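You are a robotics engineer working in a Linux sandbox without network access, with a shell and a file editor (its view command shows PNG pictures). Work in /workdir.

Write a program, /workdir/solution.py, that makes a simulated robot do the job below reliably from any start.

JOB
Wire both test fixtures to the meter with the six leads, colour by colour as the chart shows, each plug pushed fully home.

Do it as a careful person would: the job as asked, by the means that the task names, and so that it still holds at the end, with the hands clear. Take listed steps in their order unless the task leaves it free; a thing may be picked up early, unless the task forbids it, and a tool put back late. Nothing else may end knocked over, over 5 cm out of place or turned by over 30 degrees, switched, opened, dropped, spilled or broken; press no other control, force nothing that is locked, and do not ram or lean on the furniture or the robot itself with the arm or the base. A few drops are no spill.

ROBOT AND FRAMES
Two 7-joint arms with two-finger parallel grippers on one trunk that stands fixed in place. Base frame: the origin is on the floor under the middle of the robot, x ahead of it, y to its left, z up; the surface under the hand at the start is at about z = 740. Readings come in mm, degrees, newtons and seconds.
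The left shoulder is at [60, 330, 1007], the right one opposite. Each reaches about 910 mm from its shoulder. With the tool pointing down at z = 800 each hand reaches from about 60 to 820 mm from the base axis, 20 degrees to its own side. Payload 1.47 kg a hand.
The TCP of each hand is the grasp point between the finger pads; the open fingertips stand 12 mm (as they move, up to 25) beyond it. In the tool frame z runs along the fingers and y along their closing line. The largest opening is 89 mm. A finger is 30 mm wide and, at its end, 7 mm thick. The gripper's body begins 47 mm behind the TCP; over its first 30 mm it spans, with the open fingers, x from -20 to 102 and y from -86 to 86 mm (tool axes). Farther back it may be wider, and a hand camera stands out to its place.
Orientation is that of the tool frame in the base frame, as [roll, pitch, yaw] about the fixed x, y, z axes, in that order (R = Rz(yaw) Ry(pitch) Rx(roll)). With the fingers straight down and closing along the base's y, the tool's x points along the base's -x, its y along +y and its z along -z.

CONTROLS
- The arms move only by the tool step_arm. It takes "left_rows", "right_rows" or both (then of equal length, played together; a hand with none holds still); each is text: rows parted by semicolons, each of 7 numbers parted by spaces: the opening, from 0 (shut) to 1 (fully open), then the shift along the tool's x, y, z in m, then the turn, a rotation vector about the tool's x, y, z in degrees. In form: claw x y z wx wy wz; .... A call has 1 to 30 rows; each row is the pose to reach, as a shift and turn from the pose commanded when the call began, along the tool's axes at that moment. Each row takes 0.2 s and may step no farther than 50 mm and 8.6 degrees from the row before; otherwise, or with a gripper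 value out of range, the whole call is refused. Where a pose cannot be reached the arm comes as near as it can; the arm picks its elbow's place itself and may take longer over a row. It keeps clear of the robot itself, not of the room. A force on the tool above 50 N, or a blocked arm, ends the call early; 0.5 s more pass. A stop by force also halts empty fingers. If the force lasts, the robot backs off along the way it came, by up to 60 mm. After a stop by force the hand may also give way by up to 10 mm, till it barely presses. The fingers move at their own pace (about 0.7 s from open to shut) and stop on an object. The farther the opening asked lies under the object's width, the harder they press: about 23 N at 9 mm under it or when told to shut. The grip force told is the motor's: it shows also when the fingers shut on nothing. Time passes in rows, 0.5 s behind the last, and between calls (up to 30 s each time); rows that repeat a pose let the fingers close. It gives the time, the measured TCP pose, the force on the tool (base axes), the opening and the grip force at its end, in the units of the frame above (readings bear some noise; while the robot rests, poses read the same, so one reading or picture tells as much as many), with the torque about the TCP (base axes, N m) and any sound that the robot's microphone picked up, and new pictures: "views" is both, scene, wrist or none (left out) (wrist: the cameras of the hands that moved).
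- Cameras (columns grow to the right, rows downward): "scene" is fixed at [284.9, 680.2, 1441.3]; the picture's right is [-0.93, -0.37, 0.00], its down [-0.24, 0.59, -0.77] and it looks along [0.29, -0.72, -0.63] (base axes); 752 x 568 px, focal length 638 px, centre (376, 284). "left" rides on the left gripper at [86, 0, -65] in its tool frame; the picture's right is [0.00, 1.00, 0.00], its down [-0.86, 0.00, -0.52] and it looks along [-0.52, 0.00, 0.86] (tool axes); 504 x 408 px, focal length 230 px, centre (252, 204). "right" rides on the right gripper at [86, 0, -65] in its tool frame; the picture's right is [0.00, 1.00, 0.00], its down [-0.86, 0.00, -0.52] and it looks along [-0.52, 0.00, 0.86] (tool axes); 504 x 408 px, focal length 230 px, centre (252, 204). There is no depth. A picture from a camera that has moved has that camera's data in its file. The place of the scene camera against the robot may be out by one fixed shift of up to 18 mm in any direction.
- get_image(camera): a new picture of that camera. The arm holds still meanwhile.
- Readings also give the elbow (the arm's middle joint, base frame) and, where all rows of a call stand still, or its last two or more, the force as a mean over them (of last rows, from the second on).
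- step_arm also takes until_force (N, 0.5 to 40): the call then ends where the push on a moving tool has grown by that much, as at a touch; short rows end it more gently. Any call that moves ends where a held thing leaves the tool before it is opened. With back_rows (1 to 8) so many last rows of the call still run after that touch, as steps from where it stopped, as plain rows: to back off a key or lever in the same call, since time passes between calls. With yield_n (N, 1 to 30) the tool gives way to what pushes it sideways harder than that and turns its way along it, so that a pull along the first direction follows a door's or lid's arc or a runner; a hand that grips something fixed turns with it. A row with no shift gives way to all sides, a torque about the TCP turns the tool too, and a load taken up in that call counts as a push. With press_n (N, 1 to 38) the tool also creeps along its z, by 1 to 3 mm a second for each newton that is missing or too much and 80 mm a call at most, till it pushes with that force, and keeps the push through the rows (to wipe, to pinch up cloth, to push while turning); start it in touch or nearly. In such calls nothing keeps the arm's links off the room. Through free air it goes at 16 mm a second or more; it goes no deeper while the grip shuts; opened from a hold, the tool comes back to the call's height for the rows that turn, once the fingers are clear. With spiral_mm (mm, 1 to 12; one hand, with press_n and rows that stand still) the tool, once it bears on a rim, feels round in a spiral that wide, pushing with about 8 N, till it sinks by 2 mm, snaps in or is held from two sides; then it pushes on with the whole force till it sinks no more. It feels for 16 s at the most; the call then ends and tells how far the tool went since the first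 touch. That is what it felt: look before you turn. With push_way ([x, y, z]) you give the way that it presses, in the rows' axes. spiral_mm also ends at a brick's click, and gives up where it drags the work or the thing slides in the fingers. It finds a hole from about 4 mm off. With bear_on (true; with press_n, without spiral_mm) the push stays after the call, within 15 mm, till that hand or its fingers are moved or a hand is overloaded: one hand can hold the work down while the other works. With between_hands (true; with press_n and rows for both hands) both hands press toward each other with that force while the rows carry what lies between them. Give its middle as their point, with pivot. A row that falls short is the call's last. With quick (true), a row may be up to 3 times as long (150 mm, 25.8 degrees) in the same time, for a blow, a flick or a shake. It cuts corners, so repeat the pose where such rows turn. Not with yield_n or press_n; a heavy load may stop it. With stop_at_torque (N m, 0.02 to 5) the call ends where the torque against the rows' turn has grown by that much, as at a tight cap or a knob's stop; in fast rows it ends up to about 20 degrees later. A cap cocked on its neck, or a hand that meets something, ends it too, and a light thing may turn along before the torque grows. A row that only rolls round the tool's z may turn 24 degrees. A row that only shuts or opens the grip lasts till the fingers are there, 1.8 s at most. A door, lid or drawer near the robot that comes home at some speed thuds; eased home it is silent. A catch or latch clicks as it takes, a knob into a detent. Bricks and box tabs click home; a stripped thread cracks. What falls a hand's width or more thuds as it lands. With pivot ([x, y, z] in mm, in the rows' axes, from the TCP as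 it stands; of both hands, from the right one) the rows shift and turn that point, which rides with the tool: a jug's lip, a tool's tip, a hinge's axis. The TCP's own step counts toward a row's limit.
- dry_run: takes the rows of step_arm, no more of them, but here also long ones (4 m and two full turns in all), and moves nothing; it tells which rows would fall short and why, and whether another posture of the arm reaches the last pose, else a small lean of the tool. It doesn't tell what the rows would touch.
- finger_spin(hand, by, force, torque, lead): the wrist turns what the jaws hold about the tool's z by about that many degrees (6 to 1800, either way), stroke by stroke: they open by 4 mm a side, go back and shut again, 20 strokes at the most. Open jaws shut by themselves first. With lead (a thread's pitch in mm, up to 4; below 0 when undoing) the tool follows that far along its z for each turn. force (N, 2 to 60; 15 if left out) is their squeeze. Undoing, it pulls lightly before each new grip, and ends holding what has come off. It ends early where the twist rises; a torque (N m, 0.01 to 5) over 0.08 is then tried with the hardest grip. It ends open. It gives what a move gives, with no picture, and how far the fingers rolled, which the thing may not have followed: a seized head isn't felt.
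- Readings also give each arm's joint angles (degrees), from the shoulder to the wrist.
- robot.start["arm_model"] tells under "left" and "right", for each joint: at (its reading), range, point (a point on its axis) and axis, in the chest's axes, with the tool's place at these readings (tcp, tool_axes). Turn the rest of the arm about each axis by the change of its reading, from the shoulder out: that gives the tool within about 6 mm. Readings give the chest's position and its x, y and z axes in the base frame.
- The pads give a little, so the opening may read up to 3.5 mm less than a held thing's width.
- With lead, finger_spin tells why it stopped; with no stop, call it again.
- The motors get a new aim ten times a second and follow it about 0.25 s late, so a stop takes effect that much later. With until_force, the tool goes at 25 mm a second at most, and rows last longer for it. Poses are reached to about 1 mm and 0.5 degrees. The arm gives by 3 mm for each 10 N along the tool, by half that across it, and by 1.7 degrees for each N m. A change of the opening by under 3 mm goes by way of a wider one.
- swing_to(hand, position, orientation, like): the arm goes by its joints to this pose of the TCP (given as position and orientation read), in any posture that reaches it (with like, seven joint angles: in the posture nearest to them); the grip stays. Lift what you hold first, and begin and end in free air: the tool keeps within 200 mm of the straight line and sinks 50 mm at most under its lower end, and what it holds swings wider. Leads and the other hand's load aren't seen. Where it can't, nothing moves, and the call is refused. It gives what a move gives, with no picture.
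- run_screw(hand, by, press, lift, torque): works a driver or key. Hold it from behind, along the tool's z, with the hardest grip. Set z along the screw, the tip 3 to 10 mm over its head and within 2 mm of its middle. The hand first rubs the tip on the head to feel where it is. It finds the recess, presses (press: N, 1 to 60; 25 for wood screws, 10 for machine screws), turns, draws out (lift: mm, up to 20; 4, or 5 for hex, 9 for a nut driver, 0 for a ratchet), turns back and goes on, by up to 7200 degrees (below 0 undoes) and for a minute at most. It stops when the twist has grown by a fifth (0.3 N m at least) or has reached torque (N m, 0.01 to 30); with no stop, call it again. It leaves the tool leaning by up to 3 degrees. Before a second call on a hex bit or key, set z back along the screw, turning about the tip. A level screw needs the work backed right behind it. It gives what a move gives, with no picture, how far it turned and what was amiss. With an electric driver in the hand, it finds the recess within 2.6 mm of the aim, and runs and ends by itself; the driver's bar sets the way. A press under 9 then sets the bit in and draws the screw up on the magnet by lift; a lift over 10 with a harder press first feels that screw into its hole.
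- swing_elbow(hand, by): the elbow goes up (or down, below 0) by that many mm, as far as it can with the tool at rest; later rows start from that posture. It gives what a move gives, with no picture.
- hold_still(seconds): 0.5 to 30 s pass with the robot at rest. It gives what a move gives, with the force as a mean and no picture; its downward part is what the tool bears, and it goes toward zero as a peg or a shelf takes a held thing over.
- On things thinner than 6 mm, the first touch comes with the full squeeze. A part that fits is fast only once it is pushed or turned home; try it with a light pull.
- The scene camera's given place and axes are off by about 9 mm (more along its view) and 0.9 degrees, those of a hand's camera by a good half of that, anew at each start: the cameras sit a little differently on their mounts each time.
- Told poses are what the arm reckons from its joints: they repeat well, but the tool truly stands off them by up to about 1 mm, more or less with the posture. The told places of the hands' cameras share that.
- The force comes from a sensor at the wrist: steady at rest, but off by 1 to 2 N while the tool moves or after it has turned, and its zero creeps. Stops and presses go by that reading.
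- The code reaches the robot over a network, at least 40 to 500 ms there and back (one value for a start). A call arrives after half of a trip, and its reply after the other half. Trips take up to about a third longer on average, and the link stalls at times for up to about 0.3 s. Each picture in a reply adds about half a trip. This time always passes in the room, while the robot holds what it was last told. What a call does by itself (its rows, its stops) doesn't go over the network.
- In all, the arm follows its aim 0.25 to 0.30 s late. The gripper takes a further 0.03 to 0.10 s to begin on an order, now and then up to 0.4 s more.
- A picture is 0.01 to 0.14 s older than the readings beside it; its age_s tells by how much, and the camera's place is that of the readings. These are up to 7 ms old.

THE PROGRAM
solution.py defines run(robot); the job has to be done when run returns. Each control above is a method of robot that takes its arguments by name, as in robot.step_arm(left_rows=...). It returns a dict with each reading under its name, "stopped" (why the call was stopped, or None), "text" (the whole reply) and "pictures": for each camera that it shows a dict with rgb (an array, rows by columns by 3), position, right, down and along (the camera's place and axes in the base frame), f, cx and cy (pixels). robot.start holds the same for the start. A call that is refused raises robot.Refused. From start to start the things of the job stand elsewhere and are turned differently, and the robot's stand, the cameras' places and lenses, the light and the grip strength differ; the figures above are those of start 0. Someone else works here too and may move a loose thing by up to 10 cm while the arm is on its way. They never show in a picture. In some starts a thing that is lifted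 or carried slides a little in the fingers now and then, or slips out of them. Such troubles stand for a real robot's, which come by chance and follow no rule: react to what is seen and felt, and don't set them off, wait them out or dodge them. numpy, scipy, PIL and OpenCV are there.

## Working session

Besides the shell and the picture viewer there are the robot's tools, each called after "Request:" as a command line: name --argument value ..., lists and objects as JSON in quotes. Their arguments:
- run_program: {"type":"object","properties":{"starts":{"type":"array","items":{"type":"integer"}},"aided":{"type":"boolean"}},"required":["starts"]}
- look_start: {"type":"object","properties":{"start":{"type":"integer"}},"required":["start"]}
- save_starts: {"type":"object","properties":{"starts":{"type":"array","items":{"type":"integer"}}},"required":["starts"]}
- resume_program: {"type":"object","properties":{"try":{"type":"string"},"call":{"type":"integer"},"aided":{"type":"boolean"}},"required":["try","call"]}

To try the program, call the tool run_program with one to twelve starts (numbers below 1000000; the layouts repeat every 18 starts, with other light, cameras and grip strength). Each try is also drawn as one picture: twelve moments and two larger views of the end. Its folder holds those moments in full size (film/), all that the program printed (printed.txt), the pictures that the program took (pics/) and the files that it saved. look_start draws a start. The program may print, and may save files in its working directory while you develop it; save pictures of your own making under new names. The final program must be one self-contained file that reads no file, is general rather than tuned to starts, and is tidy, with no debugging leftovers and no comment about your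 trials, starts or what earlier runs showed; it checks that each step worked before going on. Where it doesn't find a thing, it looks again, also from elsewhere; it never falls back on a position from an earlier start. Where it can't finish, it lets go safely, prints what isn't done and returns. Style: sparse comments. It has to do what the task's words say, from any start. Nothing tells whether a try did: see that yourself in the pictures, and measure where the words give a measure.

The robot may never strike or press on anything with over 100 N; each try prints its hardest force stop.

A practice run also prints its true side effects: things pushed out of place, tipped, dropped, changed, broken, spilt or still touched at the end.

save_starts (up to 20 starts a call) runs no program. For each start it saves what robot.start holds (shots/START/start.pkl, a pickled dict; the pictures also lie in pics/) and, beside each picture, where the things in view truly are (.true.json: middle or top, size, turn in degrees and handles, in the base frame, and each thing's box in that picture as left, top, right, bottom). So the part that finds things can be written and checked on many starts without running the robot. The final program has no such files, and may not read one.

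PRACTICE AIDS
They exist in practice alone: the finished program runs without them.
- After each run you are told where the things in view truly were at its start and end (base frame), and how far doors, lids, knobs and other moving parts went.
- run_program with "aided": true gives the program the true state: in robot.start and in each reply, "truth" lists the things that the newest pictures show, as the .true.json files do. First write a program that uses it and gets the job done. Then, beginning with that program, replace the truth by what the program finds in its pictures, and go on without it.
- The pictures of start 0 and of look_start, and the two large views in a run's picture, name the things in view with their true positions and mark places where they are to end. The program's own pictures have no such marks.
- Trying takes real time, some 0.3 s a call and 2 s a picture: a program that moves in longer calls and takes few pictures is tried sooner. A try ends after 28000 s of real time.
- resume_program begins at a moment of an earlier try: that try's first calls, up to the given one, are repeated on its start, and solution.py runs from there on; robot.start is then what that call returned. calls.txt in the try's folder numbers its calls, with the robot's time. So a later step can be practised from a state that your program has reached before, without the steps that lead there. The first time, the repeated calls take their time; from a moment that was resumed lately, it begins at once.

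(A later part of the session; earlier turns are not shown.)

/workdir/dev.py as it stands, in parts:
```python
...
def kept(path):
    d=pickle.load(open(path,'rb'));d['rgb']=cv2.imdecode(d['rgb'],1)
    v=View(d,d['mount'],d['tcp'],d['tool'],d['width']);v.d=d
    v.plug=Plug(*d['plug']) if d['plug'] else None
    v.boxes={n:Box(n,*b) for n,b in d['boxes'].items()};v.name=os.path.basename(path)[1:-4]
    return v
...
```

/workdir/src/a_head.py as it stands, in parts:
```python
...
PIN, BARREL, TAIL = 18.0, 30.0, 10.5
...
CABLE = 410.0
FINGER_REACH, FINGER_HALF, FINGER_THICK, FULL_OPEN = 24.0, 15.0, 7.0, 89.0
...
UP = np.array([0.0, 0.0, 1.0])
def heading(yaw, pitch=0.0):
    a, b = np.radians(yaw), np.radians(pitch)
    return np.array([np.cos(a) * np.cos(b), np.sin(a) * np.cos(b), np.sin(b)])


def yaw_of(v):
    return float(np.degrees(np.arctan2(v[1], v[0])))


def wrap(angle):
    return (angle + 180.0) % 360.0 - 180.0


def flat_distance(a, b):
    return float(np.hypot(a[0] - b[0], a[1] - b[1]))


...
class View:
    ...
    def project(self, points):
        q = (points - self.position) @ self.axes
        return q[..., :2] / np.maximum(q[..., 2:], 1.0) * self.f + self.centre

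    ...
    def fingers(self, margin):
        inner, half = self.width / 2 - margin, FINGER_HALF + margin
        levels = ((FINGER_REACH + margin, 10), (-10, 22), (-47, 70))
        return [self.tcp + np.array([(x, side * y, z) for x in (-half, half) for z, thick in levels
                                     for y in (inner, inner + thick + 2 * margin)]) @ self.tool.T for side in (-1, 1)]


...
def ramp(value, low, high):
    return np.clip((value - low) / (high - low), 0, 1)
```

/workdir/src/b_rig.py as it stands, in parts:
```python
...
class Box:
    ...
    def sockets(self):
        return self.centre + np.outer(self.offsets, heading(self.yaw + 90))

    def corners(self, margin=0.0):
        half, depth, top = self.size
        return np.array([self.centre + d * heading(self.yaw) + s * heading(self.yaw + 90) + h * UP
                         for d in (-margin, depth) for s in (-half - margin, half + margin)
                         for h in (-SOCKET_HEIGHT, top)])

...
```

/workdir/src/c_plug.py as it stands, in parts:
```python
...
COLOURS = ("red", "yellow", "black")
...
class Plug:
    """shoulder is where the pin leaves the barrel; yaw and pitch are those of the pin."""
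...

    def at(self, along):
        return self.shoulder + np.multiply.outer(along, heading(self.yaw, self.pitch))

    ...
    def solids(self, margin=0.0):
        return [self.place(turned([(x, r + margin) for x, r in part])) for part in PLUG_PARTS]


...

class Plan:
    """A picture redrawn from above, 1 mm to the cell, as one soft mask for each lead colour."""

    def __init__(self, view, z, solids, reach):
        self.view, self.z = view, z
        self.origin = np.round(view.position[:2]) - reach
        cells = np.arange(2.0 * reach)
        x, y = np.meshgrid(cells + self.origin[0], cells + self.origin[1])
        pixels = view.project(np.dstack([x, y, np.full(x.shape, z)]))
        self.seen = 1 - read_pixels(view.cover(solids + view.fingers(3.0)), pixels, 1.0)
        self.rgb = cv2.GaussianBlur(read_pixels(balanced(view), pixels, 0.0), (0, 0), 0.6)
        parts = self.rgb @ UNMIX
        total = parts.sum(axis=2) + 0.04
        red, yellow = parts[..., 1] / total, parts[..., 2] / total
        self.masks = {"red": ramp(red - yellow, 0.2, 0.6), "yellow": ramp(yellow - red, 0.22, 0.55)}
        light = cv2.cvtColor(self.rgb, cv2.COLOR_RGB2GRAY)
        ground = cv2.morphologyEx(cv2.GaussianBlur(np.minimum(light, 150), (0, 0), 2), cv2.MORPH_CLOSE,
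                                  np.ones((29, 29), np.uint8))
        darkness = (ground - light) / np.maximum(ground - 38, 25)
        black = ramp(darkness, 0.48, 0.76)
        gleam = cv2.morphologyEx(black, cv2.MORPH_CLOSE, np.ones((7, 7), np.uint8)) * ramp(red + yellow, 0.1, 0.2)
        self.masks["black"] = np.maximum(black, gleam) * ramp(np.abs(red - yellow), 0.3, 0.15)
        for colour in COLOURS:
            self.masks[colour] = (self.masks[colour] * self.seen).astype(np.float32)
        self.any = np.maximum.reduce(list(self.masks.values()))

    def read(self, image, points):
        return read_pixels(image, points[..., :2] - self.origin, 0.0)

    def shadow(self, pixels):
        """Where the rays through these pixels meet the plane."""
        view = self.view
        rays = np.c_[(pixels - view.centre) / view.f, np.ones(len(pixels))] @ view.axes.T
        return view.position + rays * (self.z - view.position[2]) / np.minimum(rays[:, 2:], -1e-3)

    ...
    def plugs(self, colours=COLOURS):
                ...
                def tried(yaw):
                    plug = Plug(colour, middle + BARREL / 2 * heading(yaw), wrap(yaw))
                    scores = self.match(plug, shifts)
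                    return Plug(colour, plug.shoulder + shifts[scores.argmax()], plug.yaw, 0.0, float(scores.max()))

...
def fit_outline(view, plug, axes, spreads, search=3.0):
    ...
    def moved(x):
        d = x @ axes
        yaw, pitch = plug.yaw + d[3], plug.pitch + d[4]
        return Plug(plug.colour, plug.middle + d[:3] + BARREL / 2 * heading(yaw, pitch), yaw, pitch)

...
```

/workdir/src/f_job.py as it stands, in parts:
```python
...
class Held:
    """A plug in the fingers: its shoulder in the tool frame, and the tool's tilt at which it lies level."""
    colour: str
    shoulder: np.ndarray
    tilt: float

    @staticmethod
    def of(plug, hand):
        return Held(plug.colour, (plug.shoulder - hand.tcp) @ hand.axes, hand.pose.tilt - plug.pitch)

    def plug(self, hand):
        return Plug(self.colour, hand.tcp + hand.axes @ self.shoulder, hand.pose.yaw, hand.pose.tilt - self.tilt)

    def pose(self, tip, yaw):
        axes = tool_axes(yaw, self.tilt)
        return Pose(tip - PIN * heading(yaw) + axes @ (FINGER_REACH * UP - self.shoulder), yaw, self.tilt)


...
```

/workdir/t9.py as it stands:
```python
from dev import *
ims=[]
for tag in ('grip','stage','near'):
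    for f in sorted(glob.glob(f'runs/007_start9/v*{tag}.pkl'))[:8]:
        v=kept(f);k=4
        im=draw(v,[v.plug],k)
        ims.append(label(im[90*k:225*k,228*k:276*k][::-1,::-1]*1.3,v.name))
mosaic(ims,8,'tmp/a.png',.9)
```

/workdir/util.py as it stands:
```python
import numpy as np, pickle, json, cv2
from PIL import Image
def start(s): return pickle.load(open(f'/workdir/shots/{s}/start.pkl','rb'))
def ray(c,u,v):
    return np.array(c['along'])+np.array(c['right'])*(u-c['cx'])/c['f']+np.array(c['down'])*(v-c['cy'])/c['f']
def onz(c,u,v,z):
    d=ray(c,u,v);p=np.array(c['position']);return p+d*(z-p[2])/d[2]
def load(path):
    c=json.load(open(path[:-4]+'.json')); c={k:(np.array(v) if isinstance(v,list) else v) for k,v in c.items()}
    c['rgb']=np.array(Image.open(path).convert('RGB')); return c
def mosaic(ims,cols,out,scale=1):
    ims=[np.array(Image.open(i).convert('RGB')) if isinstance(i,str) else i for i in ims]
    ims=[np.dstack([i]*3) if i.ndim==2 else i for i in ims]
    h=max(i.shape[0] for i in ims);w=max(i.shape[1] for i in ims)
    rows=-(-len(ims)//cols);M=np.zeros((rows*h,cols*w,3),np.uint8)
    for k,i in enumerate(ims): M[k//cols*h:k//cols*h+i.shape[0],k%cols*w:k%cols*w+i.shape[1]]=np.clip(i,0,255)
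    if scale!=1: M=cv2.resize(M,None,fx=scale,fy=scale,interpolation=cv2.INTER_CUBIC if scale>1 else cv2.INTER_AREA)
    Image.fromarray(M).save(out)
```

View /workdir/tmp/a.png

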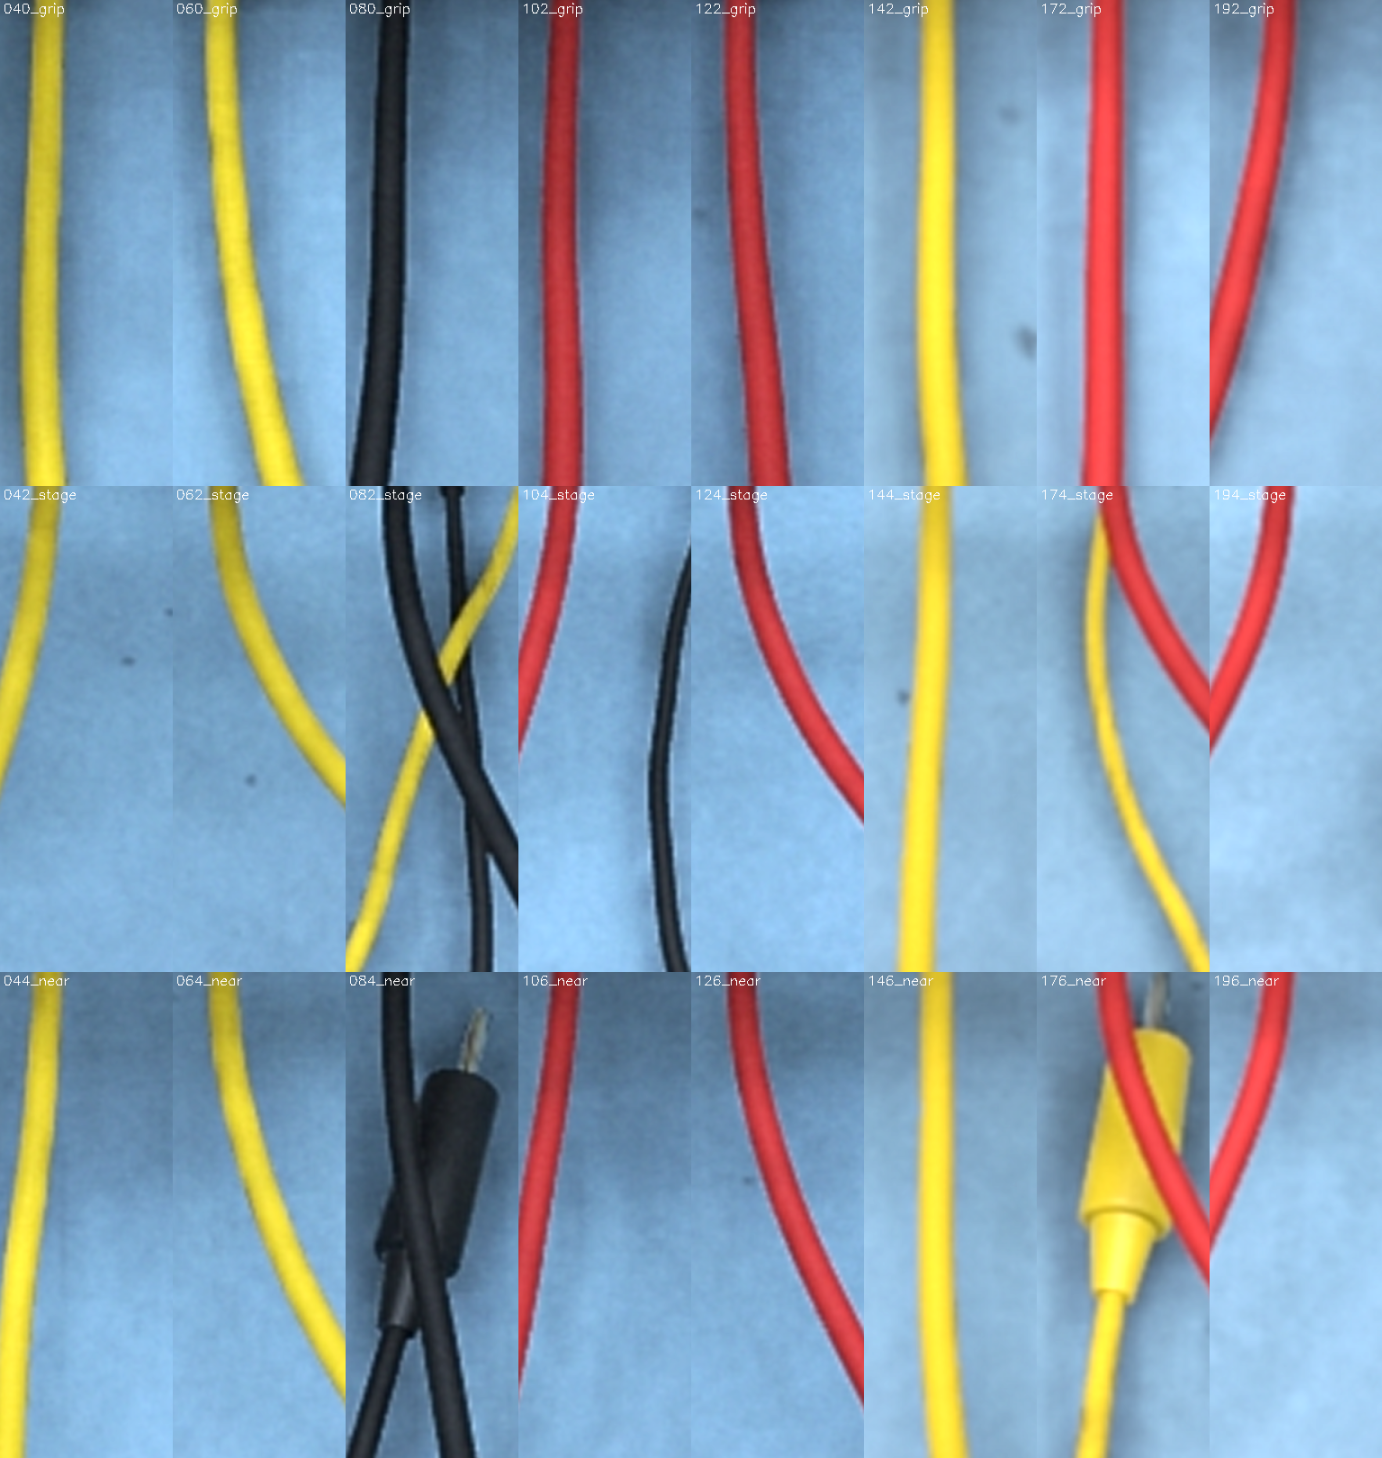

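```bash
cd /workdir && sed -i 's/im\[90\*k:225\*k,228\*k:276\*k\]/im[220*k:325*k,226*k:278*k]/' t9.py && python3 t9.py
```

```text
(no output)
```

View /workdir/tmp/a.png

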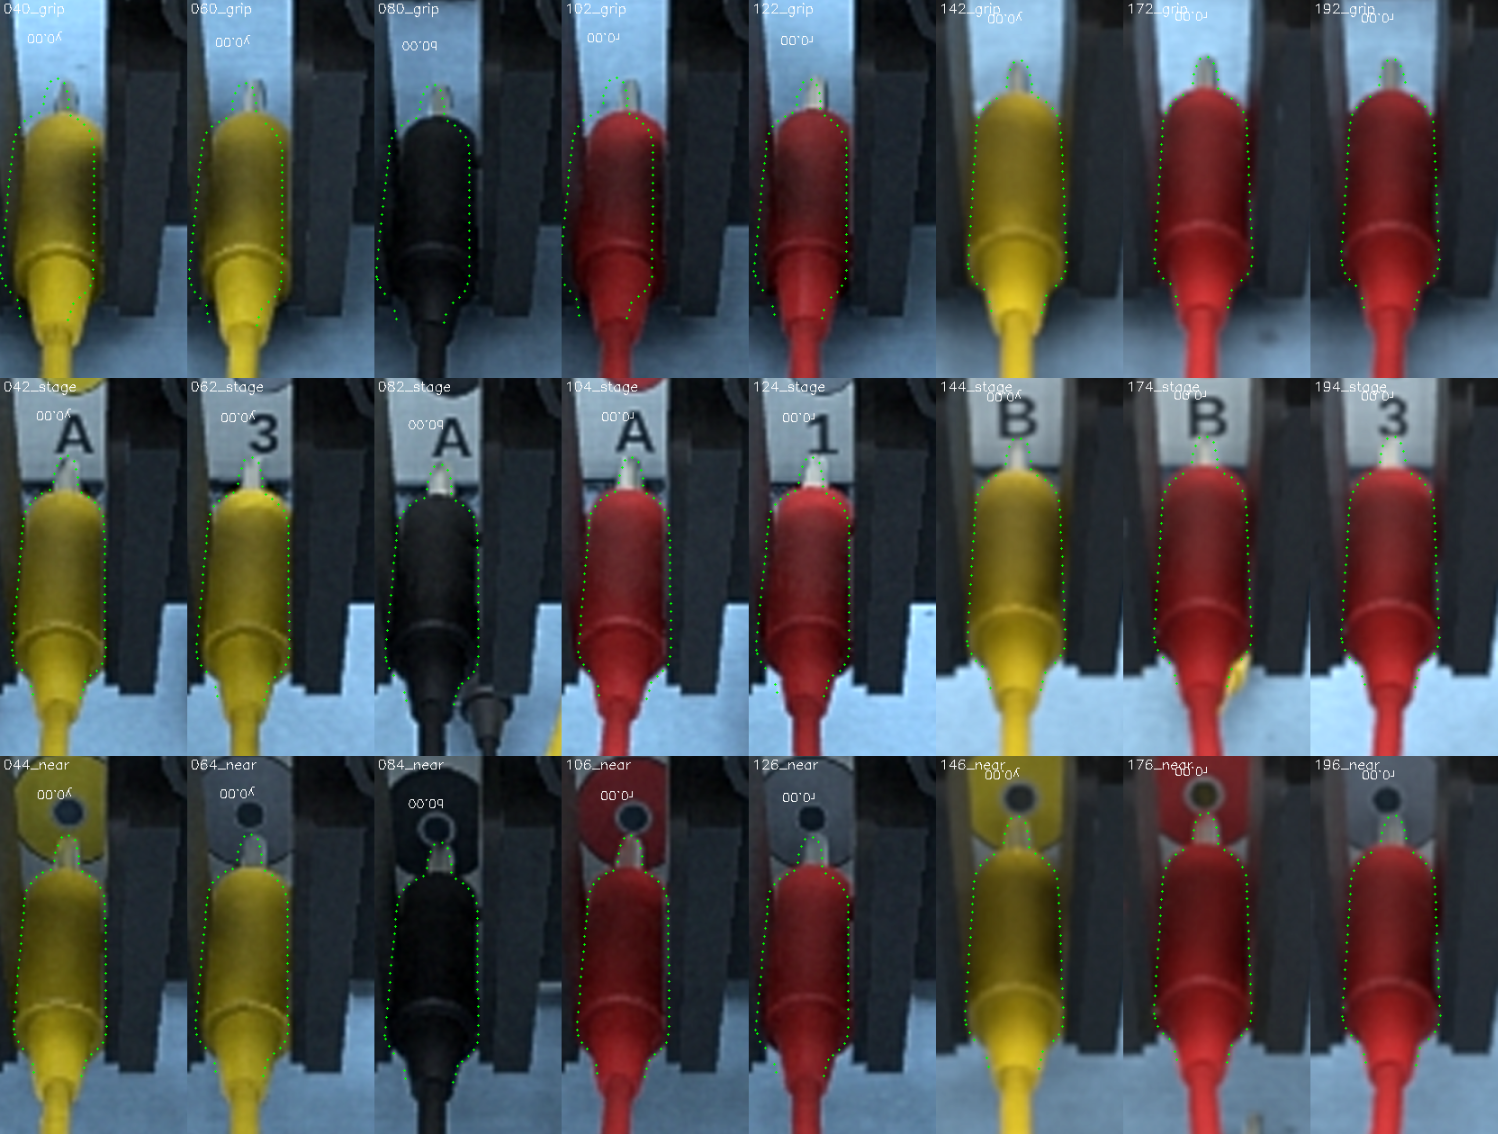

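```bash
cd /workdir && python3 -c "
from util import *
s=start(0);m=s['arm_model']['left'];print(m['range'],m['at']);print(s['arm_model']['right']['range'])"
cat > t10.py <<'E'
from dev import *
ims=[]
for n in ('033','093','205'):
    v=kept(f'runs/007_start9/v{n}_over.pkl')
    P=Plan(v,v.d['table']+6.3,[b.corners(4) for b in v.boxes.values()],360)
    f=lambda im:np.swapaxes(im,0,1)[::-1,::-1][60:480,60:660]
    ims+= [f(P.rgb),f(np.dstack([P.masks['red'],P.masks['yellow'],P.masks['black']])*255+(1-P.seen[...,None])*60)]
mosaic(ims,2,'tmp/a.png',1)
E
python3 t10.py
```

```text
[[-175.0, 175.0], [-116.0, 118.0], [-175.0, 175.0], [-3.0, 181.0], [-175.0, 175.0], [-95.0, 178.0], [-175.0, 175.0]] [61.08, -28.07, -22.95, 118.77, -10.5, 87.43, -139.03]
[[-175.0, 175.0], [-116.0, 118.0], [-175.0, 175.0], [-3.0, 181.0], [-175.0, 175.0], [-95.0, 178.0], [-175.0, 175.0]]
```

View /workdir/tmp/a.png

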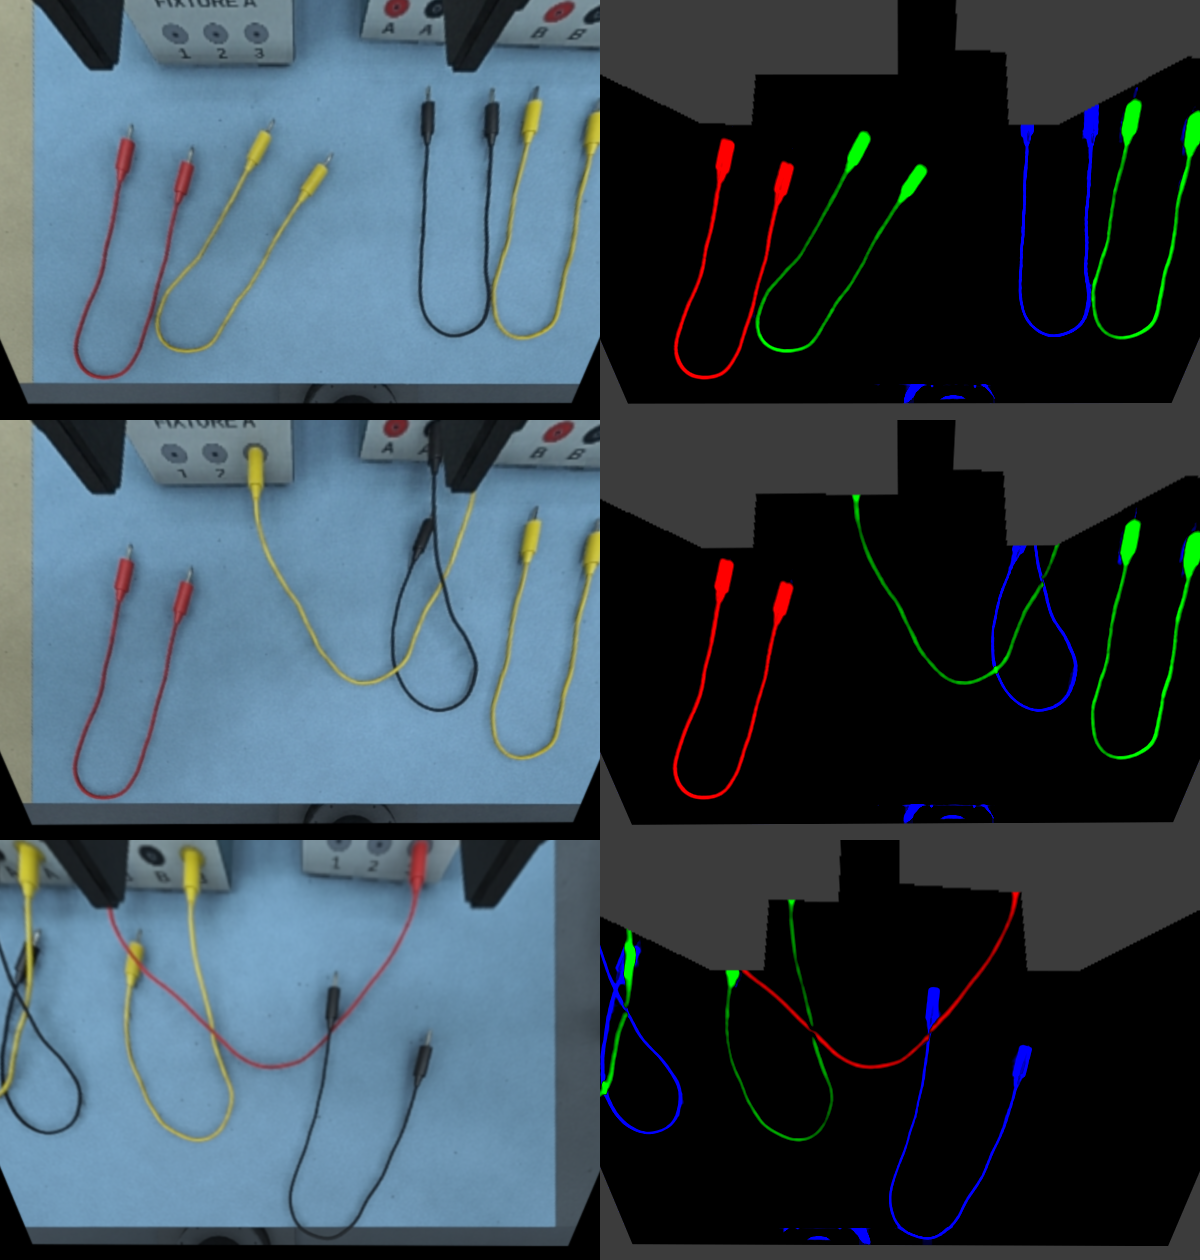

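```bash
cd /workdir && python3 - <<'E'
import re
p='src/a_head.py';s=open(p).read()
s=s.replace("""        levels = ((FINGER_REACH + margin, 10), (-10, 22), (-47, 70))
""","""        reach = FINGER_REACH - 12 * (self.width / FULL_OPEN) ** 3
        levels = ((reach + margin, 10), (reach - 34, 22), (-47, 70))
""")
open(p,'w').write(s)
p='src/c_plug.py';s=open(p).read()
s=s.replace("""        self.any = np.maximum.reduce(list(self.masks.values()))
""","""        tints = {"red": (red - yellow) / 0.35, "yellow": (yellow - red) / 0.25,
                 "black": darkness / 0.5 * ramp(np.abs(red - yellow), 0.25, 0.12)}
        self.lines = {colour: ridges(tint) * self.seen for colour, tint in tints.items()}
        self.any = np.maximum.reduce([*self.masks.values(), *self.lines.values()])
""")
s=s.replace('''class Plan:
    """A picture redrawn from above, 1 mm to the cell, as one soft mask for each lead colour."""
''','''def ridges(tint):
    disc = cv2.getStructuringElement(cv2.MORPH_ELLIPSE, (13, 13))
    return ramp(cv2.morphologyEx(np.maximum(tint, 0).astype(np.float32), cv2.MORPH_TOPHAT, disc), 0.3, 1.0)


class Plan:
    """A picture redrawn from above, 1 mm to the cell, with soft masks of each colour's bodies and thin lines."""
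''')
open(p,'w').write(s)
E
cat > src/d_cable.py <<'E'


TRACE_STEP = 5.0
TRACE_TURNS = np.array([0.0, -4, 4, -9, 9, -16, 16, -26, 26])


def cable_start(plan, plug):
    """Where the cable leaves the plug in the plan, and its direction there."""
    tail, behind = plan.shadow(plan.view.project(plug.at(-BARREL - TAIL - np.array([0.0, 10.0]))))
    return tail[:2], yaw_of(behind - tail)


def follow(plan, plug, length):
    """Beam search along a plug's cable. Yields after each step the paths, their directions and mean support."""
    support = np.maximum(cv2.GaussianBlur(plan.lines[plug.colour], (0, 0), 0.8), 0.45 * (plan.any + 1 - plan.seen))
    start, yaw = cable_start(plan, plug)
    paths, yaws, totals = start[None, None], np.array([yaw]), np.zeros(1)
    for count in range(1, int(length / TRACE_STEP) + 1):
        parents = np.repeat(np.arange(len(yaws)), len(TRACE_TURNS))
        turns = np.tile(TRACE_TURNS, len(yaws))
        yaws = yaws[parents] + turns
        points = paths[parents, -1] + TRACE_STEP * np.c_[np.cos(np.radians(yaws)), np.sin(np.radians(yaws))]
        totals = totals[parents] + plan.read(support, points) - (turns / 30) ** 2
        order = np.argsort(-totals)
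        cells = np.round(np.c_[points / 3, yaws % 360 / 12]) @ [1e6, 1e2, 1]
        keep = order[np.sort(np.unique(cells[order], return_index=True)[1])[:700]]
        paths = np.concatenate([paths[parents[keep]], points[keep, None]], axis=1)
        yaws, totals = yaws[keep], totals[keep]
        yield paths, yaws, totals / count


def trace(plan, plug, length):
    """The likeliest course of the first stretch of a plug's cable, and its support."""
    *_, (paths, _, supports) = follow(plan, plug, length)
    return paths[0], float(supports[0])


def links(plan, plug, others):
    """For each of the other plugs, the support for a whole cable that runs there from this one."""
    ends = [cable_start(plan, other) for other in others]
    best = np.zeros(len(others))
    for paths, yaws, supports in follow(plan, plug, CABLE + 50):
        misfit = abs((paths.shape[1] - 1) * TRACE_STEP - CABLE)
        for k, (point, yaw) in enumerate(ends):
            there = (np.linalg.norm(paths[:, -1] - point, axis=1) < 5) & (np.abs(wrap(yaws - yaw - 180)) < 40)
            if misfit < 60 and there.any():
                best[k] = max(best[k], supports[there].max() - 0.3 * (misfit / 60) ** 2)
    return best


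def lie(seated, other, loose):
    """The course that a lead takes from a seated plug to its other plug, and the latter, turned if it is loose."""
    bend, stub = 45.0, 25.0
    knee = seated.at(-BARREL - TAIL - stub)
    end = other.middle if loose else other.at(-BARREL - TAIL - stub)
    first = (CABLE - bend) / 2 - stub
    second = first + (stub + TAIL + BARREL / 2 if loose else 0)
    along = heading(yaw_of(end - knee))
    out = np.cross(UP, along) * (1 if np.cross(UP, along) @ heading(seated.yaw) < 0 else -1)
    base = np.clip(flat_distance(knee, end) - bend, second - first + 1, first + second - 10)
    run = np.clip((first ** 2 - second ** 2 + base ** 2) / (2 * base), -first, first)
    corner = knee + run * along + np.sqrt(first ** 2 - run ** 2) * out
    if loose:
        other = Plug(other.colour, other.middle + BARREL / 2 * heading(yaw_of(end - corner - bend * along)), yaw_of(end - corner - bend * along))
    return np.array([seated.shoulder, knee, corner, corner + bend * along, end, other.shoulder])[:, :2], other
E
cat > t10.py <<'E'
from dev import *
ims=[]
order=[('yellow','meter',2,50),('yellow','A',2,70),('black','meter',1,90),('red','meter',0,112),('red','A',0,132),('yellow','meter',5,152),('red','meter',3,182),('red','B',2,202)]
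for n in (33,53,73,93,115,155,185,205,235):
    v=kept(f'runs/007_start9/v{n:03d}_over.pkl')
    S=[Plug(c,v.boxes[b].sockets()[i],v.boxes[b].yaw) for c,b,i,t in order if t<n and b in v.boxes]
    t=time.time()
    P=Plan(v,v.d['table']+6.3,[b.corners(4) for b in v.boxes.values()]+[s for p in S for s in p.solids(2.5)[1:3]],360)
    t1=time.time();L=P.plugs();t2=time.time()
    im=np.ascontiguousarray(P.rgb*.5+np.dstack([P.lines[c] for c in COLOURS])*160+(1-P.seen[...,None])*40)
    pl=lambda path,c:cv2.polylines(im,[np.int32((path-P.origin)*16)],False,c,1,cv2.LINE_AA,4)
    out=[]
    for p in L+S:
        path,sup=trace(P,p,205);pl(path,(255,255,255));out.append('%s%.2f/%.2f'%(p.colour[0],p.score,sup))
    t3=time.time()
    print(n,' '.join(out),'t %.2f %.2f %.2f'%(t1-t,t2-t1,t3-t2))
    for p in S:
        O=[q for q in L+S if q.colour==p.colour and q is not p];k=links(P,p,O)
        if len(O):
            print('   ',p.colour,np.round(k*100))
            q=O[k.argmax()]
            if k.max()>0:
                line,r=lie(p,q,any(q is x for x in L));pl(line,(255,0,255));print('      yaw',round(q.yaw),round(r.yaw))
    ims.append(np.swapaxes(im,0,1)[::-1,::-1][90:480,80:640])
mosaic(ims,3,'tmp/a.png',1)
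E
python3 t10.py
```

```text
33 b0.97/0.93 b0.95/0.94 r0.93/0.96 y0.92/0.96 r0.91/0.95 y0.90/0.97 y0.89/0.95 y0.83/0.96 t 0.13 1.57 0.37
53 r0.95/0.95 b0.95/0.94 r0.94/0.96 b0.94/0.91 y0.93/0.96 y0.92/0.96 y0.84/0.97 y0.00/0.87 t 0.16 1.45 0.43
    yellow [ 0.  0. 81.]
      yaw 35 52
73 r0.96/0.95 b0.95/0.93 b0.93/0.86 r0.93/0.96 y0.92/0.96 y0.89/0.97 y0.00/0.87 y0.00/0.97 t 0.10 1.33 0.44
    yellow [0. 0. 0.]
    yellow [0. 0. 0.]
93 r0.95/0.96 r0.92/0.95 y0.91/0.96 y0.91/0.96 b0.85/0.90 y0.00/0.86 y0.00/0.96 b0.00/0.80 t 0.09 1.07 0.33
    yellow [0. 0. 0.]
    yellow [0. 0. 0.]
    black [77.]
      yaw -20 -136
115 r0.94/0.97 y0.91/0.96 y0.90/0.96 b0.87/0.90 y0.00/0.85 y0.00/0.94 b0.00/0.78 r0.00/0.96 t 0.09 0.94 0.38
    yellow [0. 0. 0.]
    yellow [0. 0. 0.]
    black [77.]
      yaw -20 -143
    red [85.]
      yaw 50 58
155 b0.96/0.85 r0.86/0.90 b0.86/0.87 r0.83/0.94 y0.82/0.94 b0.63/0.90 y0.59/0.81 b0.52/0.52 b0.49/0.35 r0.41/0.68 y0.00/0.93 b0.00/0.90 r0.00/0.79 y0.00/0.96 t 0.09 2.08 0.69
    yellow [0. 0. 0.]
    black [ 0.  0. 87.  0.  0.]
      yaw 20 155
    red [0. 0. 0.]
    yellow [87.  0.  0.]
      yaw -10 84
185 b0.95/0.84 r0.84/0.94 b0.78/0.86 y0.65/0.95 b0.64/0.89 y0.59/0.81 b0.49/0.37 b0.48/0.51 y0.45/0.43 y0.00/0.93 b0.00/0.91 r0.00/0.80 y0.00/0.93 r0.00/0.80 t 0.11 1.91 0.62
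    yellow [0. 0. 0. 0.]
    black [ 0.  0. 86.  0.  0.]
      yaw 20 158
    red [0. 0.]
    yellow [83.  0.  0.  0.]
      yaw -10 83
    red [70.  0.]
      yaw -5 -45
205 b0.95/0.91 b0.85/0.91 b0.63/0.89 y0.61/0.95 b0.60/0.55 y0.59/0.49 b0.50/0.52 b0.48/0.36 y0.00/0.93 b0.00/0.90 r0.00/0.78 y0.00/0.92 r0.00/0.78 r0.00/0.94 t 0.09 1.84 0.66
    yellow [0. 0. 0.]
    black [ 0.  0. 88.  0.  0.  0.]
      yaw 20 158
    red [0. 0.]
    yellow [83.  0.  0.]
      yaw -10 82
    red [0. 0.]
    red [0. 0.]
235 y0.93/0.95 b0.88/0.89 y0.00/0.86 y0.00/0.95 b0.00/0.79 r0.00/0.96 r0.00/0.96 y0.00/0.94 r0.00/0.92 t 0.15 0.62 0.44
    yellow [0. 0. 0.]
    yellow [0. 0. 0.]
    black [77.]
      yaw -20 -136
    red [0. 0.]
    red [0. 0.]
    yellow [87.  0.  0.]
      yaw -10 83
    red [0. 0.]
```

View /workdir/tmp/a.png

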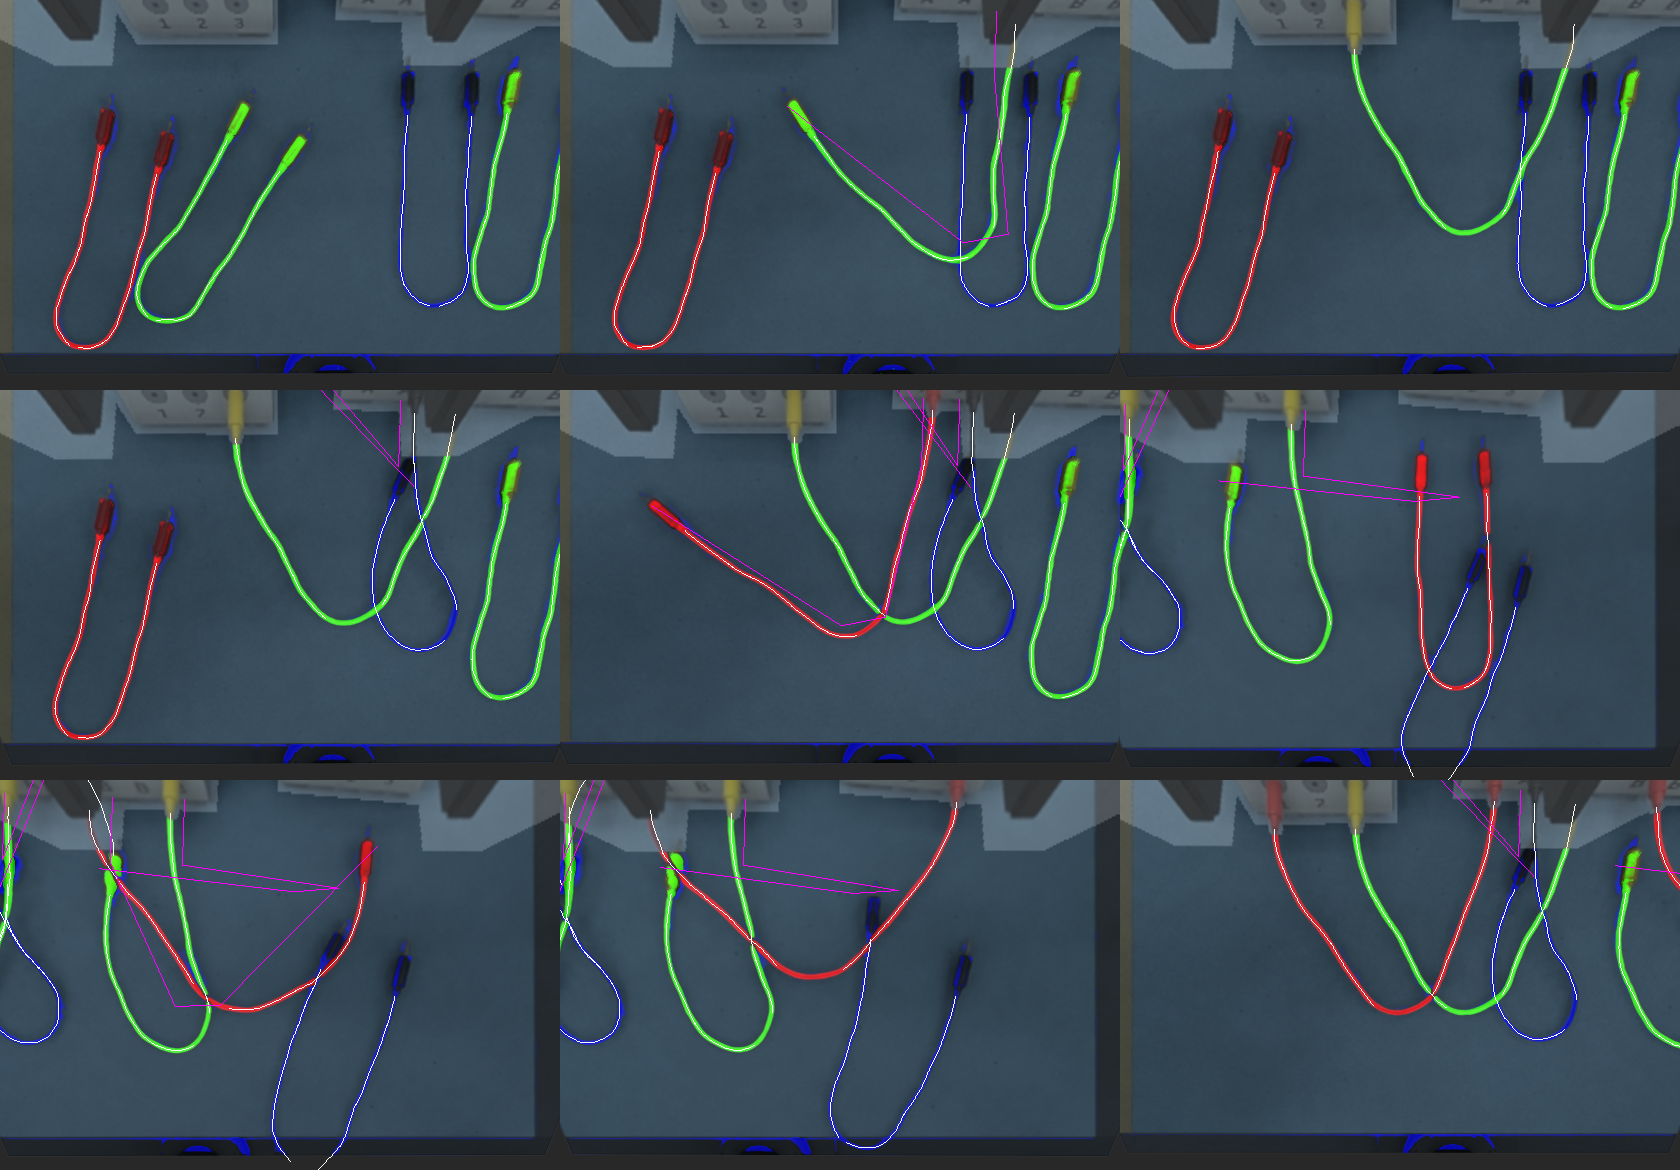

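```bash
cd /workdir && python3 - <<'E'
p='src/d_cable.py';s=open(p).read()
s=s[:s.index("def lie(")]+'''def lie(seated, other, loose):
    """The U that a lead forms from a seated plug to its other plug, and the latter, turned if it is loose."""
    back, left = -heading(seated.yaw), heading(seated.yaw + 90)
    knee = seated.at(-BARREL - TAIL - 25)
    end = other.middle if loose else other.at(-BARREL - TAIL - 25)
    apart = (end - knee) @ left
    bend = knee + np.outer((0.42 if loose else 0.5) * apart + np.copysign(22, apart) * np.array([-1, 1]), left)
    depths = np.linspace(max((end - knee) @ back, 0), 260, 20)
    lengths = [44 + flat_distance(knee, bend[0] + d * back) + flat_distance(end, bend[1] + d * back) for d in depths]
    bend = bend + np.interp(CABLE if loose else CABLE - 50, lengths, depths) * back
    if loose:
        other = Plug.around(other.colour, end, yaw_of(end - bend[1]))
    return spaced([seated.shoulder, knee, *bend, end, other.at(PIN)]), other


def spaced(corners):
    """Evenly spaced points along a line, seen from above."""
    corners = np.array([corner[:2] for corner in corners])
    run = np.r_[0, np.cumsum(np.linalg.norm(np.diff(corners, axis=0), axis=1))]
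    steps = np.arange(0, run[-1], TRACE_STEP)
    return np.c_[np.interp(steps, run, corners[:, 0]), np.interp(steps, run, corners[:, 1])]
'''
open(p,'w').write(s)
p='src/c_plug.py';s=open(p).read()
s=s.replace('''    def at(self, along):
''','''    @staticmethod
    def around(colour, middle, yaw, pitch=0.0):
        return Plug(colour, middle + BARREL / 2 * heading(yaw, pitch), wrap(yaw), pitch)

    def at(self, along):
''')
s=s.replace("plug = Plug(colour, middle + BARREL / 2 * heading(yaw), wrap(yaw))","plug = Plug.around(colour, middle, yaw)")
s=s.replace("""        yaw, pitch = plug.yaw + d[3], plug.pitch + d[4]
        return Plug(plug.colour, plug.middle + d[:3] + BARREL / 2 * heading(yaw, pitch), yaw, pitch)""","""        return Plug.around(plug.colour, plug.middle + d[:3], plug.yaw + d[3], plug.pitch + d[4])""")
open(p,'w').write(s)
p='t10.py';s=open(p).read()
s=s.replace("            q=O[k.argmax()]\n","""            q=O[k.argmax()]
            for paths,yaws,su in follow(P,p,520):
                for o in O:
                    e=cable_start(P,o);th=(np.linalg.norm(paths[:,-1]-e[0],axis=1)<3)
                    if th.any() and su[th].max()>.7: print(' L%d:%.2f'%((paths.shape[1]-1)*5,su[th].max()),end='')
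""").replace("(33,53,73,93,115,155,185,205,235)","(53,73,115,185,205)")
open(p,'w').write(s)
E
python3 t10.py
```

```text
53 r0.95/0.95 b0.95/0.94 r0.94/0.96 b0.94/0.91 y0.93/0.96 y0.92/0.96 y0.84/0.97 y0.00/0.87 t 0.12 1.30 0.38
    yellow [ 0.  0. 81.]
 L450:0.92 L455:0.88      yaw 35 30
73 r0.96/0.95 b0.95/0.93 b0.93/0.86 r0.93/0.96 y0.92/0.96 y0.89/0.97 y0.00/0.87 y0.00/0.97 t 0.10 1.22 0.36
    yellow [0. 0. 0.]
 L470:0.91 L475:0.91 L480:0.87    yellow [0. 0. 0.]
 L470:0.91 L475:0.91 L480:0.89115 r0.94/0.97 y0.91/0.96 y0.90/0.96 b0.87/0.90 y0.00/0.85 y0.00/0.94 b0.00/0.78 r0.00/0.96 t 0.09 0.85 0.39
    yellow [0. 0. 0.]
 L465:0.82 L470:0.90 L475:0.90 L480:0.85    yellow [0. 0. 0.]
 L470:0.89 L475:0.89 L480:0.87    black [77.]
 L440:0.84 L445:0.82 L450:0.78 L455:0.76 L460:0.77 L465:0.77      yaw -20 4
    red [85.]
 L450:0.95 L455:0.90 L460:0.85      yaw 50 45
185 b0.95/0.84 r0.84/0.94 b0.78/0.86 y0.65/0.95 b0.64/0.89 y0.59/0.81 b0.49/0.37 b0.48/0.51 y0.45/0.43 y0.00/0.93 b0.00/0.91 r0.00/0.80 y0.00/0.93 r0.00/0.80 t 0.09 1.86 0.58
    yellow [0. 0. 0. 0.]
 L75:0.89 L80:0.89    black [ 0.  0. 86.  0.  0.]
 L120:0.91 L125:0.75 L420:0.82 L425:0.88 L430:0.85 L435:0.85 L440:0.85 L445:0.84      yaw 20 -9
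    red [0. 0.]
    yellow [83.  0.  0.  0.]
 L440:0.84 L445:0.94 L450:0.91 L455:0.86 L485:0.93 L490:0.92 L495:0.88      yaw -10 4
    red [70.  0.]
 L455:0.87 L460:0.85 L465:0.83      yaw -5 -41
205 b0.95/0.91 b0.85/0.91 b0.63/0.89 y0.61/0.95 b0.60/0.55 y0.59/0.49 b0.50/0.52 b0.48/0.36 y0.00/0.93 b0.00/0.90 r0.00/0.78 y0.00/0.92 r0.00/0.78 r0.00/0.94 t 0.09 1.70 0.61
    yellow [0. 0. 0.]
 L40:0.79    black [ 0.  0. 88.  0.  0.  0.]
 L90:0.80 L95:0.76 L120:0.91 L125:0.76 L425:0.89 L430:0.84 L435:0.85 L440:0.84 L445:0.84 L460:0.86 L465:0.89 L470:0.85      yaw 20 -9
    red [0. 0.]
    yellow [83.  0.  0.]
 L445:0.93 L450:0.90 L455:0.86 L460:0.84      yaw -10 4
    red [0. 0.]
 L480:0.87 L485:0.85 L490:0.83    red [0. 0.]
 L480:0.87 L485:0.86 L490:0.85
```

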